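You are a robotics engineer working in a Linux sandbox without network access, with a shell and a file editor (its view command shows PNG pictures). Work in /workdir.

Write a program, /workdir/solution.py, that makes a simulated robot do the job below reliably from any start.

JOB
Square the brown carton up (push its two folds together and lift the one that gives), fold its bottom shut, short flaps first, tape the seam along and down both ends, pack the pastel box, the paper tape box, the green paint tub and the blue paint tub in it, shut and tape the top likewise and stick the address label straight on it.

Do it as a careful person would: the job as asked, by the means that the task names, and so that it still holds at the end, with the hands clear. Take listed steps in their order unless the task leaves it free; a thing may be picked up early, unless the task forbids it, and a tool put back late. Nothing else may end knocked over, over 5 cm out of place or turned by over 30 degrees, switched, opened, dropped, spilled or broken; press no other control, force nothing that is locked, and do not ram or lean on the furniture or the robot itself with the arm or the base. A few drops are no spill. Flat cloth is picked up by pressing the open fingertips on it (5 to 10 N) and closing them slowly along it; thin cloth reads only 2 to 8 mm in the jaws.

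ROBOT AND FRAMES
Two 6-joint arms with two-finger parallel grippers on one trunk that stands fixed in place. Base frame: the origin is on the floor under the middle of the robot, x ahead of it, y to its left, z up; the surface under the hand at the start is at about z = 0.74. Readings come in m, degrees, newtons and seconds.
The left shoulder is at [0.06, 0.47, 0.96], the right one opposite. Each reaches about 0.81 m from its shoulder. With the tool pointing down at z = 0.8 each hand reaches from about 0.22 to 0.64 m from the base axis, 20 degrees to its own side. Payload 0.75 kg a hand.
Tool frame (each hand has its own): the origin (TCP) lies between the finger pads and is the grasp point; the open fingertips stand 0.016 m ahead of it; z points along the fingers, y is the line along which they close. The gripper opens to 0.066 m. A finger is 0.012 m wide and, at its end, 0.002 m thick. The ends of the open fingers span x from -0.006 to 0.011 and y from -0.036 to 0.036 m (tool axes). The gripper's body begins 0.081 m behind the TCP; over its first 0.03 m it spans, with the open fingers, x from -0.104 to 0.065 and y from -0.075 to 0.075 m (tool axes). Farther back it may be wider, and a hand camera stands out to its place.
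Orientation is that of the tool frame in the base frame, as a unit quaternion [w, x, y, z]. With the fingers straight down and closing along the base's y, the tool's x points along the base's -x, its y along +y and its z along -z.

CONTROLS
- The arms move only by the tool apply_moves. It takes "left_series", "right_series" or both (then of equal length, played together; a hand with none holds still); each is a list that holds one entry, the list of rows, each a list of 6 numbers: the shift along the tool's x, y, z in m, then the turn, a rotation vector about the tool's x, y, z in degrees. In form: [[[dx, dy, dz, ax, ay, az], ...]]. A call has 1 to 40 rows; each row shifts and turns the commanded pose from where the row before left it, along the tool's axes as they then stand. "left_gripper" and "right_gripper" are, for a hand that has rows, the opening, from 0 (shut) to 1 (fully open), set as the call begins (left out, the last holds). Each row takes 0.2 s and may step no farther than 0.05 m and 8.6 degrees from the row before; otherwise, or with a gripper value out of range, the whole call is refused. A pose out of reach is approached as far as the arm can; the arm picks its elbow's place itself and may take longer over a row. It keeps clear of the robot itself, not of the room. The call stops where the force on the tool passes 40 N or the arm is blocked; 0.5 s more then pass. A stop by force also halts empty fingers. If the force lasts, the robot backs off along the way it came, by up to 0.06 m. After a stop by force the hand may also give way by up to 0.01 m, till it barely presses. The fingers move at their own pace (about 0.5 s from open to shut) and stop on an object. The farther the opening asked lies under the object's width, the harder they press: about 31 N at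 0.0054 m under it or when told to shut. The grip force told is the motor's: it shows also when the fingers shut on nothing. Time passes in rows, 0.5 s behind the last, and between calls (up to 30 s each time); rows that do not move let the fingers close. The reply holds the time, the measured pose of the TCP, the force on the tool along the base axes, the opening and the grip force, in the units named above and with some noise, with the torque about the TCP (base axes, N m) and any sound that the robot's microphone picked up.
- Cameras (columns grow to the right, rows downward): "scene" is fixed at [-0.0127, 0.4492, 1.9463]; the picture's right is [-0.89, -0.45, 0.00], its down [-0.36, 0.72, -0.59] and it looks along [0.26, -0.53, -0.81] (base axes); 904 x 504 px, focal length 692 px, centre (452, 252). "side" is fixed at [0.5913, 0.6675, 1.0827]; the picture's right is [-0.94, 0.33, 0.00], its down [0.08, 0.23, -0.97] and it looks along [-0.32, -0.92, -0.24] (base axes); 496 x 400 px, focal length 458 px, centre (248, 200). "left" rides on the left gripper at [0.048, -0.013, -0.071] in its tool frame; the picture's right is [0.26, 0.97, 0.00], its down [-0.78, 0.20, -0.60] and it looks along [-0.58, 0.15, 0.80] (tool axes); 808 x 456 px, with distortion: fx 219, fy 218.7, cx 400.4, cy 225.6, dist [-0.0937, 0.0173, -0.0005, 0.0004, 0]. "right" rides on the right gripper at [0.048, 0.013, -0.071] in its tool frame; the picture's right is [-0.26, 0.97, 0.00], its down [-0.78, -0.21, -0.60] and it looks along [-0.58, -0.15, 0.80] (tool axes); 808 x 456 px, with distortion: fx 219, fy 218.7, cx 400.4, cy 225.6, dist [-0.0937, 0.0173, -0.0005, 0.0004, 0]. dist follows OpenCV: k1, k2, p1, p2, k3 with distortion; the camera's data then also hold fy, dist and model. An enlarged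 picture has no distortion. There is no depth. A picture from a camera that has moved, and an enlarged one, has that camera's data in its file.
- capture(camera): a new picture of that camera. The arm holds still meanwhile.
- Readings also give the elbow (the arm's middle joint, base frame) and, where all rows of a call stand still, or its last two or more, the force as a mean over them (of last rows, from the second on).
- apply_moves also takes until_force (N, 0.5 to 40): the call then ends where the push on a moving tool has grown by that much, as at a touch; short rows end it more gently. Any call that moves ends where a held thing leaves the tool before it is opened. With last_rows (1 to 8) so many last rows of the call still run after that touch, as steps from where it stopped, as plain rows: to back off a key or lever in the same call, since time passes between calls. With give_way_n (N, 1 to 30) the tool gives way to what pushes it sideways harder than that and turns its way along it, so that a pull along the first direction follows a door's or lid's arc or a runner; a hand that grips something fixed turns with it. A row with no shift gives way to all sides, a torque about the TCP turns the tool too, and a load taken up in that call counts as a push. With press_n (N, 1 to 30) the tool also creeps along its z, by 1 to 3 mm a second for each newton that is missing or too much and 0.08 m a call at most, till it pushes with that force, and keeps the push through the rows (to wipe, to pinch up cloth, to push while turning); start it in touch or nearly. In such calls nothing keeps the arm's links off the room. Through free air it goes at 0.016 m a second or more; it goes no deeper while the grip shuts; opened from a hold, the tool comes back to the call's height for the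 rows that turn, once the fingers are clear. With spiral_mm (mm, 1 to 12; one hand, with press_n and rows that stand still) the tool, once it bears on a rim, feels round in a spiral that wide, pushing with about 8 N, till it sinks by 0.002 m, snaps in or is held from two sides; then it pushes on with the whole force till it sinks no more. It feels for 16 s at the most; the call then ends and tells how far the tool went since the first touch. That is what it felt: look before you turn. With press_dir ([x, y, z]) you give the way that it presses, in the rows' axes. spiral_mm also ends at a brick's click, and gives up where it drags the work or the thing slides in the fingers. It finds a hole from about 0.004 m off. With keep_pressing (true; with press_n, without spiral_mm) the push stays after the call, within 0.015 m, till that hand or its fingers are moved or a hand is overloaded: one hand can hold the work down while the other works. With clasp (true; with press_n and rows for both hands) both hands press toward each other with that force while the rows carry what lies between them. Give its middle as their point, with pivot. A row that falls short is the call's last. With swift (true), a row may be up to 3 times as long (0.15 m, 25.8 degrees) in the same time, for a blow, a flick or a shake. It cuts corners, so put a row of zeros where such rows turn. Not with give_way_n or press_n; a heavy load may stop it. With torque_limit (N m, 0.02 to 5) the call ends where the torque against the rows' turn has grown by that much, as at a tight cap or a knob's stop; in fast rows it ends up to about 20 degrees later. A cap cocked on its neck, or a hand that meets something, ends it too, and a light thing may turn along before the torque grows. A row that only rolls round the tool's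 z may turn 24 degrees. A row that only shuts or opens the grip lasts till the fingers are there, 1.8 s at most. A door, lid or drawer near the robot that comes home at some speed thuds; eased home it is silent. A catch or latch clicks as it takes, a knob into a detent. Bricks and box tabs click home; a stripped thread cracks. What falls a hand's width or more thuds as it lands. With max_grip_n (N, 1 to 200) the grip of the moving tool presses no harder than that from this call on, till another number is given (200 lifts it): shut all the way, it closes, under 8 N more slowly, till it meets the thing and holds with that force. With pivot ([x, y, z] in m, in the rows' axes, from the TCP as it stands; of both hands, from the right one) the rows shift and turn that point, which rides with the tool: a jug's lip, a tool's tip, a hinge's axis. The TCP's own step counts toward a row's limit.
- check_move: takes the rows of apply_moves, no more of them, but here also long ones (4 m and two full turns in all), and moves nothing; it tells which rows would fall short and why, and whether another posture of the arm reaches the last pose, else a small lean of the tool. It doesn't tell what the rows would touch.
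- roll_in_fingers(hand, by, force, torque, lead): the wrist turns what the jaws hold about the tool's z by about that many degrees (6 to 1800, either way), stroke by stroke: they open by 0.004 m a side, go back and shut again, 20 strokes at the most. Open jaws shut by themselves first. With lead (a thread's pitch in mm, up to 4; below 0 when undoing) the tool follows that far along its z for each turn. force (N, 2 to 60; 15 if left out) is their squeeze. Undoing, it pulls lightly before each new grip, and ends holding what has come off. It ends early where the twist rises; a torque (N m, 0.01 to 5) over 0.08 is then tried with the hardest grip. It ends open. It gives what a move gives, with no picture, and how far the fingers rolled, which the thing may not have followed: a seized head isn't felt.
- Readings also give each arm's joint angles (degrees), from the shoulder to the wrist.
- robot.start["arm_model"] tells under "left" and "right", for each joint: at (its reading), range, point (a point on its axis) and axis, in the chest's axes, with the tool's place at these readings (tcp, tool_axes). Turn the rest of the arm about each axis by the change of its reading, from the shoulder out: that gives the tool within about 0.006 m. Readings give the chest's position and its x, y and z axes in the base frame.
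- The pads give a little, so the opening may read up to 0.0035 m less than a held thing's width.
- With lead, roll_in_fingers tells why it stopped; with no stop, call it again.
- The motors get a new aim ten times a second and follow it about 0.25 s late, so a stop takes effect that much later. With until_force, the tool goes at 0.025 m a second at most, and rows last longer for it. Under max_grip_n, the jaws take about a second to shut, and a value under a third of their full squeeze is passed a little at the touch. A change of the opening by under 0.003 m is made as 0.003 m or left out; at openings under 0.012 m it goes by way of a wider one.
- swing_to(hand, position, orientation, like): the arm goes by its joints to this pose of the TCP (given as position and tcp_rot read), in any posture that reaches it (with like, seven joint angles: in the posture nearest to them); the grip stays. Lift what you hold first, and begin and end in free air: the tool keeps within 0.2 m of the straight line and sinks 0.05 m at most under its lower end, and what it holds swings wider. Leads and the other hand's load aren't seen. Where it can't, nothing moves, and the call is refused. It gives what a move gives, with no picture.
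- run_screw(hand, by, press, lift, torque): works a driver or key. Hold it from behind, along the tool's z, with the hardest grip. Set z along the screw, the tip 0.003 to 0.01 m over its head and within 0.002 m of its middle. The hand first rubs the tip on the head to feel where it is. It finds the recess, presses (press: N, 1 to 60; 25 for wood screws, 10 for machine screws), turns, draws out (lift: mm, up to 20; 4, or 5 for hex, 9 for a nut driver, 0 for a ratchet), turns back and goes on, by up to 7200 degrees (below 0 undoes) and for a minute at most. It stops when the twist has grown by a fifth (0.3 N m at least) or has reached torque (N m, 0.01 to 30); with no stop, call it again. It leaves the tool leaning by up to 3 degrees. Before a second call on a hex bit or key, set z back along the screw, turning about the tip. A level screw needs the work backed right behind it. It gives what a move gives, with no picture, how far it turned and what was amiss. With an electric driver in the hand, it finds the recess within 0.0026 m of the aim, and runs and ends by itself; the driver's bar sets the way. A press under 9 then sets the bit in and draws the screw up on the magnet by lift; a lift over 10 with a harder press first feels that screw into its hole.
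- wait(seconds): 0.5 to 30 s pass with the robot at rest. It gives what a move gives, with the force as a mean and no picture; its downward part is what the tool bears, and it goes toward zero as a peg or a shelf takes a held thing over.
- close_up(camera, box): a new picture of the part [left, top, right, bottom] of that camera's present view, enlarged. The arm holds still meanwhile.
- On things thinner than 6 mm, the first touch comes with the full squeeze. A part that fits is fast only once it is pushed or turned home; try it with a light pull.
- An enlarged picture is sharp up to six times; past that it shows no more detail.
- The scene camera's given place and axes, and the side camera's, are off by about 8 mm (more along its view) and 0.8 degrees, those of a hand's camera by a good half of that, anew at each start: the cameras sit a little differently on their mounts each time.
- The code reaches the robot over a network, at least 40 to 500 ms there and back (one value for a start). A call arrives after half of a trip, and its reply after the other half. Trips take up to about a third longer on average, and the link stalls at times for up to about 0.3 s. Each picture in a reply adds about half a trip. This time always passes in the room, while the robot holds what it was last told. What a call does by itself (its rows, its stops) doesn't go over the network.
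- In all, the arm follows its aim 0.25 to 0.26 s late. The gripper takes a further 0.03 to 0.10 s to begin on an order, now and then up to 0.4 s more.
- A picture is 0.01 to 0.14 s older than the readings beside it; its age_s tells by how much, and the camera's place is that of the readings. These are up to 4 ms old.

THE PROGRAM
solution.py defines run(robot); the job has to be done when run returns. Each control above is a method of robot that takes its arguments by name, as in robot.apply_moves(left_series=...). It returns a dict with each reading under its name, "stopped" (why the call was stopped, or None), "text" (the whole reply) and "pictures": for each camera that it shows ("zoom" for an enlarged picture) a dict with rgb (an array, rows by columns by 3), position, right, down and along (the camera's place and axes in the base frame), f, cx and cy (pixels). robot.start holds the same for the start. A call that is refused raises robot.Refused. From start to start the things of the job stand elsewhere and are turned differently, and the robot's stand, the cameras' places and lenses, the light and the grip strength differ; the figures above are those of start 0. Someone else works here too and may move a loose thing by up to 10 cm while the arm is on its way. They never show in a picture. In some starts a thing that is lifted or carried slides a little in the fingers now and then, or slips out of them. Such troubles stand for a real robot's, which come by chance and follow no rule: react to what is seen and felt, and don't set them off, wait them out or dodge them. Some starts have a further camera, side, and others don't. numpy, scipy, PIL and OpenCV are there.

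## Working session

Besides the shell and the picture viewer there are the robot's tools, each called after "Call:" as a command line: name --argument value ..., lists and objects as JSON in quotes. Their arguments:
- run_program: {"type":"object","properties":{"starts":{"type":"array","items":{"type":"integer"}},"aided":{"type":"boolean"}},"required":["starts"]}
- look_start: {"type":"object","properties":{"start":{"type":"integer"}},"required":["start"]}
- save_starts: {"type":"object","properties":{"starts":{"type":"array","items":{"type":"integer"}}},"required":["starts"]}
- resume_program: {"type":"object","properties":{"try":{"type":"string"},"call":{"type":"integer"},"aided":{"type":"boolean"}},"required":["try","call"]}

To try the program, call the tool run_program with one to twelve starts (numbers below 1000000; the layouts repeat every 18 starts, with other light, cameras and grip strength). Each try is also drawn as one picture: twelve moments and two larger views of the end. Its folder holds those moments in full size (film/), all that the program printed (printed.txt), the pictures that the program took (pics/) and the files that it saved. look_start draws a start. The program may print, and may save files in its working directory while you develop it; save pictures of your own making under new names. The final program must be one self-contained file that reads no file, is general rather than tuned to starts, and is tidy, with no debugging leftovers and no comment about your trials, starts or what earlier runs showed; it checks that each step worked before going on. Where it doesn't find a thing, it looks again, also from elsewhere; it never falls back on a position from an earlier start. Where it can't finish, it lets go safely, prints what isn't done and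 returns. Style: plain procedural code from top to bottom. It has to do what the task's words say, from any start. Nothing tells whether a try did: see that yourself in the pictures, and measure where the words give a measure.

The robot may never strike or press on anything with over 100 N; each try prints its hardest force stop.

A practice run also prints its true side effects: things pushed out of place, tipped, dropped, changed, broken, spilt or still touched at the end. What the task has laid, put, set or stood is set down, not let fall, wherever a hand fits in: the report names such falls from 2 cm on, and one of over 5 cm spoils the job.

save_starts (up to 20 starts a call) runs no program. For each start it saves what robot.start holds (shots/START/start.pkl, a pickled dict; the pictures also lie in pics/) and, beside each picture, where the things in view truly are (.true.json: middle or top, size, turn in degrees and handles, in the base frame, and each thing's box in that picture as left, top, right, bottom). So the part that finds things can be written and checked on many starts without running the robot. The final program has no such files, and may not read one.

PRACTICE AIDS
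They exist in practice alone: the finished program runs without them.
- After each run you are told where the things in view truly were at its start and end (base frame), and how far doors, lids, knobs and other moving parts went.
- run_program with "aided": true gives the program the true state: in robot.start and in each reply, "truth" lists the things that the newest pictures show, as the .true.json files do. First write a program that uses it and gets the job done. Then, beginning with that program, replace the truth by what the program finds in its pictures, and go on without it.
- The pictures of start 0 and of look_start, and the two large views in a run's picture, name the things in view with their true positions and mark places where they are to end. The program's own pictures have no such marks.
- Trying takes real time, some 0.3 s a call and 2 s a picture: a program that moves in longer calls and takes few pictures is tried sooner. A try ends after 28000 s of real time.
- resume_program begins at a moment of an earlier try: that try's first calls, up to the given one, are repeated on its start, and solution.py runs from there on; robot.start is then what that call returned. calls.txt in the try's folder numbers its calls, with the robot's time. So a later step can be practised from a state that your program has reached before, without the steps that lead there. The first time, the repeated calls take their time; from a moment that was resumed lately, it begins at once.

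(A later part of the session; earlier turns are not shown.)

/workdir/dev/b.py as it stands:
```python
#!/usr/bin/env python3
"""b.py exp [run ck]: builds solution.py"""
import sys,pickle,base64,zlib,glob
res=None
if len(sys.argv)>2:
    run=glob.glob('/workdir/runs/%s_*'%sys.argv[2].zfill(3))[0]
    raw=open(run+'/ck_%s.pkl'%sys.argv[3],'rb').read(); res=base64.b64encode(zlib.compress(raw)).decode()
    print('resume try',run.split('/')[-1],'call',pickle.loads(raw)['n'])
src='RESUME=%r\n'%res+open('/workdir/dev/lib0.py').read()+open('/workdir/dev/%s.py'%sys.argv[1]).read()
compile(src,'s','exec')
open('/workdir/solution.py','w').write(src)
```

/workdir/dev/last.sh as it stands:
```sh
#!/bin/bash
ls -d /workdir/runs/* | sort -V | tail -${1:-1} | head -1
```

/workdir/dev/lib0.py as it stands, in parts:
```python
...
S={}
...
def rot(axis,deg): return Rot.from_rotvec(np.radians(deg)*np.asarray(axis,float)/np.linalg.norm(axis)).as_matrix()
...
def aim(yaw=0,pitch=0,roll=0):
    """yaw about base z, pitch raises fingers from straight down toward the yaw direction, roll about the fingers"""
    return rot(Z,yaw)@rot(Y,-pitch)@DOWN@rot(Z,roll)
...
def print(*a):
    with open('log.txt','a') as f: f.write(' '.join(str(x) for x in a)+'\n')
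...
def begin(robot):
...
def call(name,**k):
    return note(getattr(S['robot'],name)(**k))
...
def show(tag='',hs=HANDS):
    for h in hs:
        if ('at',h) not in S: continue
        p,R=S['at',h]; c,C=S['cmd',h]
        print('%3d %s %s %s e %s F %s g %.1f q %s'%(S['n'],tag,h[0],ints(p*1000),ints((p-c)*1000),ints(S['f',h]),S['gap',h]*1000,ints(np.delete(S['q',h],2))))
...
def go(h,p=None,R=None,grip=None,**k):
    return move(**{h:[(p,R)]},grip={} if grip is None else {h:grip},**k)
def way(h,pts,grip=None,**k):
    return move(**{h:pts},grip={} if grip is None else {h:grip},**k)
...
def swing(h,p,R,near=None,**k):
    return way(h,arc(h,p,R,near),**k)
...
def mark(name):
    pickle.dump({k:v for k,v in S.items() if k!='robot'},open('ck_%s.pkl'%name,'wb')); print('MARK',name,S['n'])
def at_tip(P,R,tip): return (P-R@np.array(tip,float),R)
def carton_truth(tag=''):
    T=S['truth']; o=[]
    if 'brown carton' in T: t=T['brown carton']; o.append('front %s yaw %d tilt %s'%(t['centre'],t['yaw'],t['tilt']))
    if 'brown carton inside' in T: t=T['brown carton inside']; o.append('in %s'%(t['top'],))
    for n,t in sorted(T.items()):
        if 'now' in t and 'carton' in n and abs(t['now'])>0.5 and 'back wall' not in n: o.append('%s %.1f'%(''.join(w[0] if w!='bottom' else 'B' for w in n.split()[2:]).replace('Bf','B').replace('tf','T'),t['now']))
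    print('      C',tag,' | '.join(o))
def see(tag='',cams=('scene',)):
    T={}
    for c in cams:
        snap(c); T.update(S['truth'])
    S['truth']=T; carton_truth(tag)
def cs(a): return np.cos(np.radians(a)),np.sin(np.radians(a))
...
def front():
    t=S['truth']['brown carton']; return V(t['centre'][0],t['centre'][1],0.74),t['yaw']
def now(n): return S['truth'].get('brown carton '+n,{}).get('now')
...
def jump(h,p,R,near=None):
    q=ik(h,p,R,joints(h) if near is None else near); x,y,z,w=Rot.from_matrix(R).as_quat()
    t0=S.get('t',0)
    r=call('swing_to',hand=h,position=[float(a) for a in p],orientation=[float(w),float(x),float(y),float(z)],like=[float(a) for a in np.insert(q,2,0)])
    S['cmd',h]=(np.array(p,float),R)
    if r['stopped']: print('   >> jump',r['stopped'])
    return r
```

View /workdir/pics/t.png

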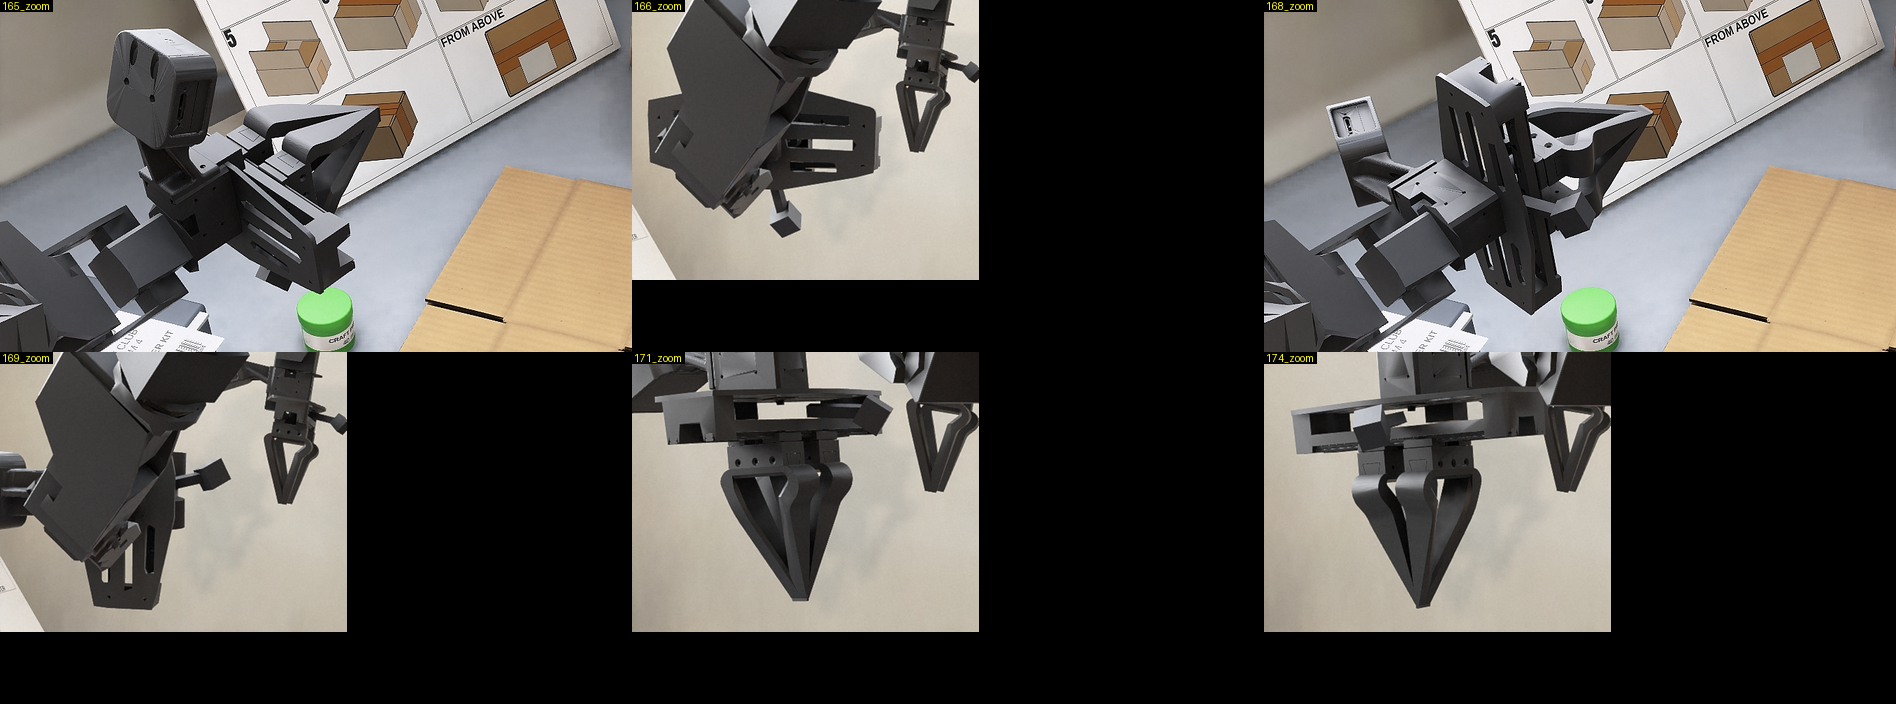

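```bash
cd /workdir; cat >> dev/lib0.py <<'E'
def touch(h,d,far=0.03,force=5,step=0.002,**k):
    p=S['cmd',h][0]
    r=go(h,p+far*np.asarray(d,float),step=step,until_force=force,quiet=True,**k)
    show('touch '+str(r['stopped'])[:14],[h]); return r
E
cat > dev/e7.py <<'E'
def run(robot):
    begin(robot)
    c,yaw=front(); u=rot(Z,yaw)@X; v=np.cross(Z,u); c=c-0.015*v
    Lf=c-0.101*u; Rf=c+0.241*u; T=(0.002,0,0.015); P=Lf-0.004*u
    go('right',grip=0,max_grip_n=200,quiet=True); go('left',grip=0,max_grip_n=200,quiet=True)
    RL=aim(yaw,42,-65); RR=aim(yaw+180,12,90)
    jump('left',*at_tip(P-0.006*u+0.06*Z,RL,T)); go('left',*at_tip(P-0.006*u+0.01*Z,RL,T),step=0.01)
    r=touch('left',-Z); print(r['text'][-300:])
    jump('right',*at_tip(Rf+0.02*u+0.06*Z,RR,T)); go('right',*at_tip(Rf+0.02*u+0.01*Z,RR,T),step=0.01)
    touch('right',-Z)
    go('right',S['cmd','right'][0]+0.004*Z-0.02*u,step=0.005,hold=1)
    p=S['cmd','right'][0]
    way('right',[(p,None)]*10+[(p+0.03*Z,None)],step=0.005,press_n=22,press_dir=[float(a) for a in RR.T@-u]); carton_truth('opened')
    c,yaw=front(); u=rot(Z,yaw)@X; c=c-0.015*v
    def right(th,**k):
        co,si=cs(th); go('right',*at_tip(c+(0.103+0.14*co)*u+(0.14*si-0.004)*Z,RR,T),step=0.008,hold=1,**k); carton_truth('R %g'%th)
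    for th in (30,45,60,75): right(th)
    go('right',S['cmd','right'][0]+0.08*u,step=0.01,quiet=True); see('rest')
    mark('a')
    c,yaw=front(); u=rot(Z,yaw)@X; Lf=c-0.103*u
    RL=aim(yaw,68)
    way('left',[(S['cmd','left'][0]-0.02*u+0.08*Z,None)],quiet=True)
    jump('left',*at_tip(Lf-0.03*u+0.1*Z,RL,T))
    go('left',*at_tip(Lf-0.005*u+0.03*Z,RL,T),step=0.01,hold=1,grip=0.066)
    RR=aim(yaw+180,30,0)
    jump('right',*at_tip(c+0.21*u+0.11*Z,RR,T))
    for th in (90,100,108,116,124):
        co,si=cs(th)
        go('right',*at_tip(c+(0.104+0.115*co)*u+(0.115*si)*Z,RR,T),step=0.008,hold=1,grip=0.066); carton_truth('over %d'%th)
        go('right',*at_tip(c+0.18*u+0.11*Z,RR,T),step=0.01,quiet=True); carton_truth('rest')
        if now('left wall')>87: break
    call('wait',seconds=10); see('10s')
    mark('b')
E
python3 dev/b.py e7 18 a
```

```text
resume try 018_start7 call 26
```

Call:
resume_program --try "018_start7" --call 26 --aided true

```text
start 7: the program ran to its end; ended at 131 s after 32 calls; force stops 0; side effects: kit paint blue is still touched; kit pastels is still touched; picture: runs/021_start7/film.png
truly, at the start (base frame, m): brown carton middle [0.351, -0.136, 0.742], turned -66.0 degrees; pastel box middle [0.305, 0.077, 0.75], turned -4.0 degrees; brown carton inside top [0.311, -0.154, 0.813], turned -66.0 degrees; paper tape box middle [0.4, 0.196, 0.755], turned -26.0 degrees; green paint tub middle [0.51, -0.047, 0.76], turned -75.0 degrees; blue paint tub middle [0.429, 0.042, 0.76], turned 22.0 degrees; address label middle [0.535, 0.093, 0.815], turned -66.0 degrees; brown carton back wall middle [0.407, -0.264, 0.751], turned to 178.0 degrees (shut 90.0, open 0.0); brown carton back top flap middle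 [0.486, -0.23, 0.751], turned to 0.0 degrees (shut 90.0, open 0.0); brown carton back bottom flap middle [0.328, -0.299, 0.751], turned to 0.0 degrees (shut 90.0, open 0.0); brown carton front top flap middle [0.431, -0.102, 0.742], turned to 0.0 degrees (shut 90.0, open 0.0); brown carton left wall middle [0.339, -0.108, 0.748], turned to 2.0 degrees (shut 90.0, open 0.0); brown carton front bottom flap middle [0.272, -0.17, 0.742], turned to 0.0 degrees (shut 90.0, open 0.0); brown carton left top flap middle [0.415, -0.076, 0.748], turned to 0.0 degrees (shut 90.0, open 0.0); blue tape gun middle [0.437, -0.494, 0.769], turned 4.0 degrees; brown carton left bottom flap middle [0.264, -0.141, 0.748], turned to 0.0 degrees (shut 90.0, open 0.0)
truly, at the end (base frame, m): brown carton middle [0.321, -0.119, 0.742], turned -86.0 degrees; pastel box middle [0.066, 0.208, 0.843], turned -91.0 degrees; brown carton inside top [0.277, -0.121, 0.813], turned -86.0 degrees; paper tape box middle [0.4, 0.196, 0.755], turned -26.0 degrees; green paint tub middle [0.51, -0.047, 0.76], turned -75.0 degrees; blue paint tub middle [0.068, 0.115, 0.853], turned -19.0 degrees; address label middle [0.535, 0.093, 0.815], turned -66.0 degrees; brown carton back wall middle [0.329, -0.241, 0.812], turned to 151.5 degrees (shut 90.0, open 0.0); brown carton right wall middle [0.331, -0.281, 0.775], turned to 28.5 degrees (shut 90.0, open 0.0); brown carton left wall middle [0.319, -0.079, 0.779], turned to 28.5 degrees (shut 90.0, open 0.0); brown carton left top flap middle [0.401, -0.074, 0.779], turned to 0.0 degrees (shut 90.0, open 0.0); brown carton back top flap middle [0.415, -0.236, 0.812], turned to 0.0 degrees (shut 90.0, open 0.0); brown carton right top flap middle [0.414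, -0.275, 0.775], turned to 0.0 degrees (shut 90.0, open 0.0); brown carton back bottom flap middle [0.243, -0.247, 0.812], turned to 0.0 degrees (shut 90.0, open 0.0); brown carton right bottom flap middle [0.249, -0.286, 0.775], turned to 0.0 degrees (shut 90.0, open 0.0); brown carton left bottom flap middle [0.236, -0.084, 0.779], turned to 0.0 degrees (shut 90.0, open 0.0)
truly, parts that move: brown carton back wall turns from 90 (shut) to 0 (open) degrees: 178 at the start, 99.3 to 178 on the way, 151.5 at the end; brown carton back top flap turns from 90 (shut) to 0 (open) degrees: 0 at the start, 0 to 0 on the way, 0 at the end; brown carton back bottom flap turns from 90 (shut) to 0 (open) degrees: 0 at the start, 0 to 0 on the way, 0 at the end; brown carton front top flap turns from 90 (shut) to 0 (open) degrees: 0 at the start, 0 to 1.2 on the way, 1.2 at the end; brown carton left wall turns from 90 (shut) to 0 (open) degrees: 2 at the start, 2 to 80.7 on the way, 28.5 at the end; brown carton front bottom flap turns from 90 (shut) to 0 (open) degrees: 0 at the start, 0 to 0.4 on the way, 0.4 at the end; brown carton left top flap turns from 90 (shut) to 0 (open) degrees: 0 at the start, 0 to 0 on the way, 0 at the end; brown carton left bottom flap turns from 90 (shut) to 0 (open) degrees: 0 at the start, 0 to 0 on the way, 0 at the end
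```

```bash
cd /workdir; cat $(dev/last.sh)/log.txt | cut -c1-260
```

```text
 30  l 291,-4,757 e -2,5,-5 F -4,9,7 g 0.0 q 57,40,106,98,19,-55
   >> stopped in row 7 (left hand): the force on the tool changed by as much as was asked; the c []
 31 touch stopped in row l 292,-4,749 e 0,0,0 F -1,1,-1 g 0.0 q 57,41,105,101,19,-58
t the tool's z of: [120.0, -170.0]
chest position: [0.0001, 0.0001, 0.9599]
chest axes: [[1.0, 0.0, 0.0], [0.0, 1.0, 0.0], [0.0, 0.0, 1.0]]
stopped in row 7 (left hand): the force on the tool changed by as much as was asked; the commanded pose now lies on the row's line, as far along as the tool got
 33  r 327,-393,764 e 0,-1,0 F 3,-1,5 g 0.0 q 8,17,138,27,28,-21
   >> stopped in row 7 (right hand): the force on the tool changed by as much as was asked; the  []
 34 touch stopped in row r 326,-393,755 e 0,0,0 F 3,-1,4 g 0.0 q 8,19,138,28,26,-23
 35  r 319,-374,755 e -5,-1,-4 F 1,0,-6 g 0.0 q 12,19,138,28,27,-19
 36 stop r 316,-353,781 e -8,20,-8 F -2,-24,-7 g 0.0 q 17,14,137,22,31,-6
 36  r 316,-353,781 e 0,0,0 F -2,-24,-7 g 0.0 q 17,14,137,22,31,-6
      C opened front [0.322, -0.111, 0.742] yaw -87 tilt 0 | in [0.277, -0.113, 0.814] | lw 12.2
 37  r 321,-337,823 e 0,2,3 F -4,-20,-3 g 0.0 q 19,6,135,19,37,-1
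      C R 30 front [0.324, -0.111, 0.742] yaw -86 tilt 0 | in [0.279, -0.114, 0.814] | lw 31.3
 38  r 321,-313,856 e 1,4,6 F -5,-16,1 g 0.0 q 24,2,132,17,43,6
      C R 45 front [0.324, -0.111, 0.742] yaw -86 tilt 0 | in [0.28, -0.115, 0.814] | lw 48.5
 39  r 319,-280,879 e 0,8,7 F 0,-8,-1 g 0.0 q 29,0,128,15,46,14
      C R 60 front [0.324, -0.112, 0.743] yaw -86 tilt 1 | in [0.28, -0.116, 0.815] | lw 65.5
 40  r 313,-244,895 e -4,10,9 F -10,-9,-1 g 0.0 q 36,1,124,14,49,21
      C R 75 front [0.323, -0.113, 0.745] yaw -87 tilt 0 | in [0.278, -0.115, 0.817] | lw 80.7
      C rest front [0.321, -0.119, 0.742] yaw -86 tilt 0 | in [0.277, -0.121, 0.813] | fT 1.2 | lw 28.5
MARK a 42
 45  l 311,6,771 e -2,4,-6 F -4,6,8 g 66.1 q 50,46,112,135,50,-163
 47  r 324,-232,864 e -5,-4,-5 F -10,-7,2 g 66.1 q 27,7,128,43,42,-99
      C over 90 front [0.321, -0.119, 0.742] yaw -86 tilt 0 | in [0.277, -0.121, 0.813] | fT 1.2 | lw 28.5
      C rest front [0.321, -0.119, 0.742] yaw -86 tilt 0 | in [0.277, -0.121, 0.813] | fT 1.2 | lw 28.5
 49  r 322,-212,863 e -5,-4,-4 F -9,-7,2 g 66.1 q 30,8,126,44,40,-96
      C over 100 front [0.321, -0.119, 0.742] yaw -86 tilt 0 | in [0.277, -0.121, 0.813] | fT 1.2 | lw 28.5
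      C rest front [0.321, -0.119, 0.742] yaw -86 tilt 0 | in [0.277, -0.121, 0.813] | fT 1.2 | lw 28.5
 51  r 322,-196,859 e -4,-3,-5 F -9,-8,2 g 66.1 q 33,10,125,44,39,-94
      C over 108 front [0.321, -0.119, 0.742] yaw -86 tilt 0 | in [0.277, -0.121, 0.813] | fT 1.2 | lw 28.5
      C rest front [0.321, -0.119, 0.742] yaw -86 tilt 0 | in [0.277, -0.121, 0.813] | fT 1.2 | lw 28.5
 53  r 320,-183,852 e -5,-5,-5 F -9,-7,3 g 66.1 q 35,12,124,45,38,-94
      C over 116 front [0.321, -0.119, 0.742] yaw -86 tilt 0 | in [0.277, -0.121, 0.813] | fT 1.2 | lw 28.5
      C rest front [0.321, -0.119, 0.742] yaw -86 tilt 0 | in [0.277, -0.121, 0.813] | fT 1.2 | lw 28.5
 55  r 320,-169,844 e -5,-5,-5 F -8,-8,2 g 66.1 q 37,14,122,46,36,-93
      C over 124 front [0.321, -0.119, 0.742] yaw -86 tilt 0 | in [0.277, -0.121, 0.813] | fT 1.2 | lw 28.5
      C rest front [0.321, -0.119, 0.742] yaw -86 tilt 0 | in [0.277, -0.121, 0.813] | fT 1.2 | lw 28.5
      C 10s front [0.321, -0.119, 0.742] yaw -86 tilt 0 | in [0.277, -0.121, 0.813] | fT 1.2 | lw 28.5
MARK b 58
```

```bash
cd /workdir
cat > dev/e8.py <<'E'
def run(robot):
    begin(robot); T=(0.002,0,0.015)
    c,yaw=front(); u=rot(Z,yaw)@X; v=np.cross(Z,u); c=c-0.015*v-0.008*u; RR=aim(yaw+180,12,90)
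    def at(th,r=0.14):
        co,si=cs(th); return at_tip(c+(0.104+r*co)*u+(r*si-0.008)*Z,RR,T)
    way('right',[at_tip(c+0.25*u+0.12*Z,RR,T),at_tip(c+0.25*u+0.04*Z,RR,T)],quiet=True)
    way('right',[at(t) for t in (30,45,60,76)],step=0.008,quiet=True); carton_truth('up')
    call('wait',seconds=15); carton_truth('held')
    for t in (65,55,45,35,25,10):
        way('right',[at(t,0.13)],step=0.004,quiet=True); print(t,now('left wall'))
    call('wait',seconds=15); carton_truth('rest')
    way('right',[at(t,0.13) for t in (30,45,60,76)],step=0.008,quiet=True); carton_truth('up')
    Lf=c-0.103*u; RL=aim(yaw,68)
    way('left',[(S['cmd','left'][0]-0.03*u+0.05*Z,None)],quiet=True,grip=0.066); carton_truth('no fence')
    swing('left',*at_tip(Lf-0.03*u+0.06*Z,RL,T),quiet=True)
    go('left',*at_tip(Lf-0.002*u+0.035*Z,RL,T),step=0.006,hold=1); carton_truth('fence')
    mark('a')
    RR=aim(yaw+180,45,90)
    for th in (90,105,120,135):
        way('right',[at(t,0.125) for t in np.linspace(70,th,4)],step=0.008,quiet=True); carton_truth('over %d'%th)
        call('wait',seconds=3)
        way('right',[at(t,0.125) for t in np.linspace(th,30,6)],step=0.005,quiet=True); carton_truth('rest')
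        if now('left wall')>85: break
    call('wait',seconds=10); see('10s')
    mark('b')
E
python3 dev/b.py e8 21 a
```

```text
resume try 021_start7 call 42
```

Call:
resume_program --try "021_start7" --call 42 --aided true

```text
start 7: the program ran to its end; ended at 204 s after 28 calls; force stops 4, the hardest at 40 N; side effects: kit carton right is still touched; kit carton left is still touched; kit carton left bottom is still touched; kit carton right bottom is still touched; kit paint blue is still touched; kit pastels is still touched; picture: runs/022_start7/film.png
truly, at the start (base frame, m): brown carton middle [0.351, -0.136, 0.742], turned -66.0 degrees; pastel box middle [0.305, 0.077, 0.75], turned -4.0 degrees; brown carton inside top [0.311, -0.154, 0.813], turned -66.0 degrees; paper tape box middle [0.4, 0.196, 0.755], turned -26.0 degrees; green paint tub middle [0.51, -0.047, 0.76], turned -75.0 degrees; blue paint tub middle [0.429, 0.042, 0.76], turned 22.0 degrees; address label middle [0.535, 0.093, 0.815], turned -66.0 degrees; brown carton back wall middle [0.407, -0.264, 0.751], turned to 178.0 degrees (shut 90.0, open 0.0); brown carton back top flap middle [0.486, -0.23, 0.751], turned to 0.0 degrees (shut 90.0, open 0.0); brown carton back bottom flap middle [0.328, -0.299, 0.751], turned to 0.0 degrees (shut 90.0, open 0.0); brown carton front top flap middle [0.431, -0.102, 0.742], turned to 0.0 degrees (shut 90.0, open 0.0); brown carton left wall middle [0.339, -0.108, 0.748], turned to 2.0 degrees (shut 90.0, open 0.0); brown carton front bottom flap middle [0.272, -0.17, 0.742], turned to 0.0 degrees (shut 90.0, open 0.0); brown carton left top flap middle [0.415, -0.076, 0.748], turned to 0.0 degrees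 (shut 90.0, open 0.0); blue tape gun middle [0.437, -0.494, 0.769], turned 4.0 degrees; brown carton left bottom flap middle [0.264, -0.141, 0.748], turned to 0.0 degrees (shut 90.0, open 0.0)
truly, at the end (base frame, m): brown carton middle [0.367, -0.066, 0.774], turned -83.0 degrees; pastel box middle [0.066, 0.208, 0.843], turned -91.0 degrees; brown carton inside top [0.319, -0.051, 0.841], turned -83.0 degrees; paper tape box middle [0.4, 0.196, 0.755], turned -26.0 degrees; green paint tub middle [0.51, -0.047, 0.76], turned -75.0 degrees; blue paint tub middle [0.068, 0.115, 0.853], turned -19.0 degrees; address label middle [0.535, 0.093, 0.815], turned -66.0 degrees; brown carton left wall middle [0.356, 0.007, 0.811], turned to 52.8 degrees (shut 90.0, open 0.0); brown carton right bottom flap middle [0.3, -0.195, 0.871], turned to 1.0 degrees (shut 90.0, open 0.0); brown carton right wall middle [0.381, -0.185, 0.873], turned to 52.8 degrees (shut 90.0, open 0.0); brown carton left bottom flap middle [0.275, -0.005, 0.809], turned to 1.7 degrees (shut 90.0, open 0.0); brown carton left top flap middle [0.438, 0.019, 0.813], turned to -0.7 degrees (shut 90.0, open 0.0); brown carton back bottom flap middle [0.285, -0.123, 0.907], turned to 1.4 degrees (shut 90.0, open 0.0); brown carton back wall middle [0.37, -0.111, 0.91], turned to 127.2 degrees (shut 90.0, open 0.0); brown carton front bottom flap middle [0.282, -0.078, 0.773], turned to 0.9 degrees (shut 90.0, open 0.0); brown carton front top flap middle [0.453, -0.054, 0.776], turned to 1.2 degrees (shut 90.0, open 0.0)
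truly, parts that move: brown carton back wall turns from 90 (shut) to 0 (open) degrees: 178 at the start, 98.1 to 178 on the way, 127.2 at the end; brown carton back top flap turns from 90 (shut) to 0 (open) degrees: 0 at the start, 0 to 0 on the way, 0 at the end; brown carton back bottom flap turns from 90 (shut) to 0 (open) degrees: 0 at the start, 0 to 1.4 on the way, 1.4 at the end; brown carton front top flap turns from 90 (shut) to 0 (open) degrees: 0 at the start, 0 to 5.6 on the way, 1.2 at the end; brown carton left wall turns from 90 (shut) to 0 (open) degrees: 2 at the start, 2 to 81.9 on the way, 52.8 at the end; brown carton front bottom flap turns from 90 (shut) to 0 (open) degrees: 0 at the start, -1.5 to 0.9 on the way, 0.9 at the end; brown carton left top flap turns from 90 (shut) to 0 (open) degrees: 0 at the start, -0.7 to 0 on the way, -0.7 at the end; brown carton left bottom flap turns from 90 (shut) to 0 (open) degrees: 0 at the start, 0 to 2.2 on the way, 1.7 at the end
```

```bash
cd /workdir; cat $(dev/last.sh)/log.txt | cut -c1-260
```

```text
      C up front [0.319, -0.114, 0.747] yaw -89 tilt 1 | in [0.274, -0.113, 0.819] | fT 1.1 | lw 81.0
      C held front [0.319, -0.114, 0.748] yaw -89 tilt 2 | in [0.275, -0.113, 0.819] | fT 1.1 | lw 81.9
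65 76.8
55 68.7
45 61.6
35 54.4
25 50.0
10 44.1
      C rest front [0.321, -0.114, 0.742] yaw -87 tilt 0 | in [0.276, -0.117, 0.814] | fT 1.1 | lw 43.7
      C up front [0.319, -0.113, 0.77] yaw -88 tilt 15 | in [0.271, -0.097, 0.838] | fT 1.1 | lw 69.5
      C no fence front [0.307, -0.106, 0.807] yaw -85 tilt 4 | in [0.263, -0.105, 0.879] | fT 1.1 | lw 77.3
 56  l 295,7,786 e -2,1,4 F -5,10,6 g 65.7 q 51,42,116,136,51,-164
      C fence front [0.315, -0.108, 0.801] yaw -90 tilt 8 | in [0.274, -0.099, 0.874] | fB -1.5 | fT 1.1 | lw 76.0
MARK a 56
      C over 90 front [0.321, -0.105, 0.811] yaw -85 tilt 27 | in [0.301, -0.079, 0.889] | fB -1.5 | fT 1.3 | lw 62.1
      C rest front [0.331, -0.102, 0.772] yaw -81 tilt 12 | in [0.303, -0.114, 0.85] | fB -1.5 | fT 1.5 | lw 38.9
      C over 105 front [0.351, -0.087, 0.812] yaw -77 tilt 31 | in [0.323, -0.057, 0.886] | bB 1.3 | fB -1.4 | fT 5.6 | lT -0.7 | lw 55.9 | rB 2.0
      C rest front [0.341, -0.081, 0.742] yaw -85 tilt 0 | in [0.297, -0.085, 0.814] | bB 1.2 | fB -0.7 | fT 1.3 | lT -0.7 | lw 38.7 | rB 1.0
   >> stopped in row 24 (right hand): the force on the tool passed its limit at 40 N (the readin []
      C over 120 front [0.354, -0.073, 0.786] yaw -83 tilt 26 | in [0.306, -0.047, 0.85] | bB 0.9 | fT 1.2 | lB 2.2 | lT -0.7 | lw 41.8 | rB 1.5
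   >> stopped in row 7 (right hand): the force on the tool passed its limit at 40 N (the reading []
      C rest front [0.358, -0.072, 0.779] yaw -82 tilt 22 | in [0.31, -0.051, 0.846] | bB 0.6 | fT 1.2 | lB 2.0 | lT -0.7 | lw 47.2 | rB 1.9
   >> stopped in row 24 (right hand): the force on the tool passed its limit at 40 N (the readin []
      C over 135 front [0.363, -0.068, 0.776] yaw -83 tilt 20 | in [0.314, -0.05, 0.843] | bB 1.1 | fB 0.6 | fT 1.2 | lB 1.9 | lT -0.7 | lw 50.0 | rB 1.2
   >> stopped in row 7 (right hand): the force on the tool passed its limit at 40 N (the reading []
      C rest front [0.367, -0.066, 0.774] yaw -82 tilt 18 | in [0.318, -0.05, 0.841] | bB 1.3 | fB 0.9 | fT 1.2 | lB 1.8 | lT -0.7 | lw 52.9 | rB 1.8
      C 10s front [0.367, -0.066, 0.774] yaw -83 tilt 18 | in [0.319, -0.051, 0.841] | bB 1.4 | fB 0.9 | fT 1.2 | lB 1.7 | lT -0.7 | lw 52.8 | rB 1.0
MARK b 70
```

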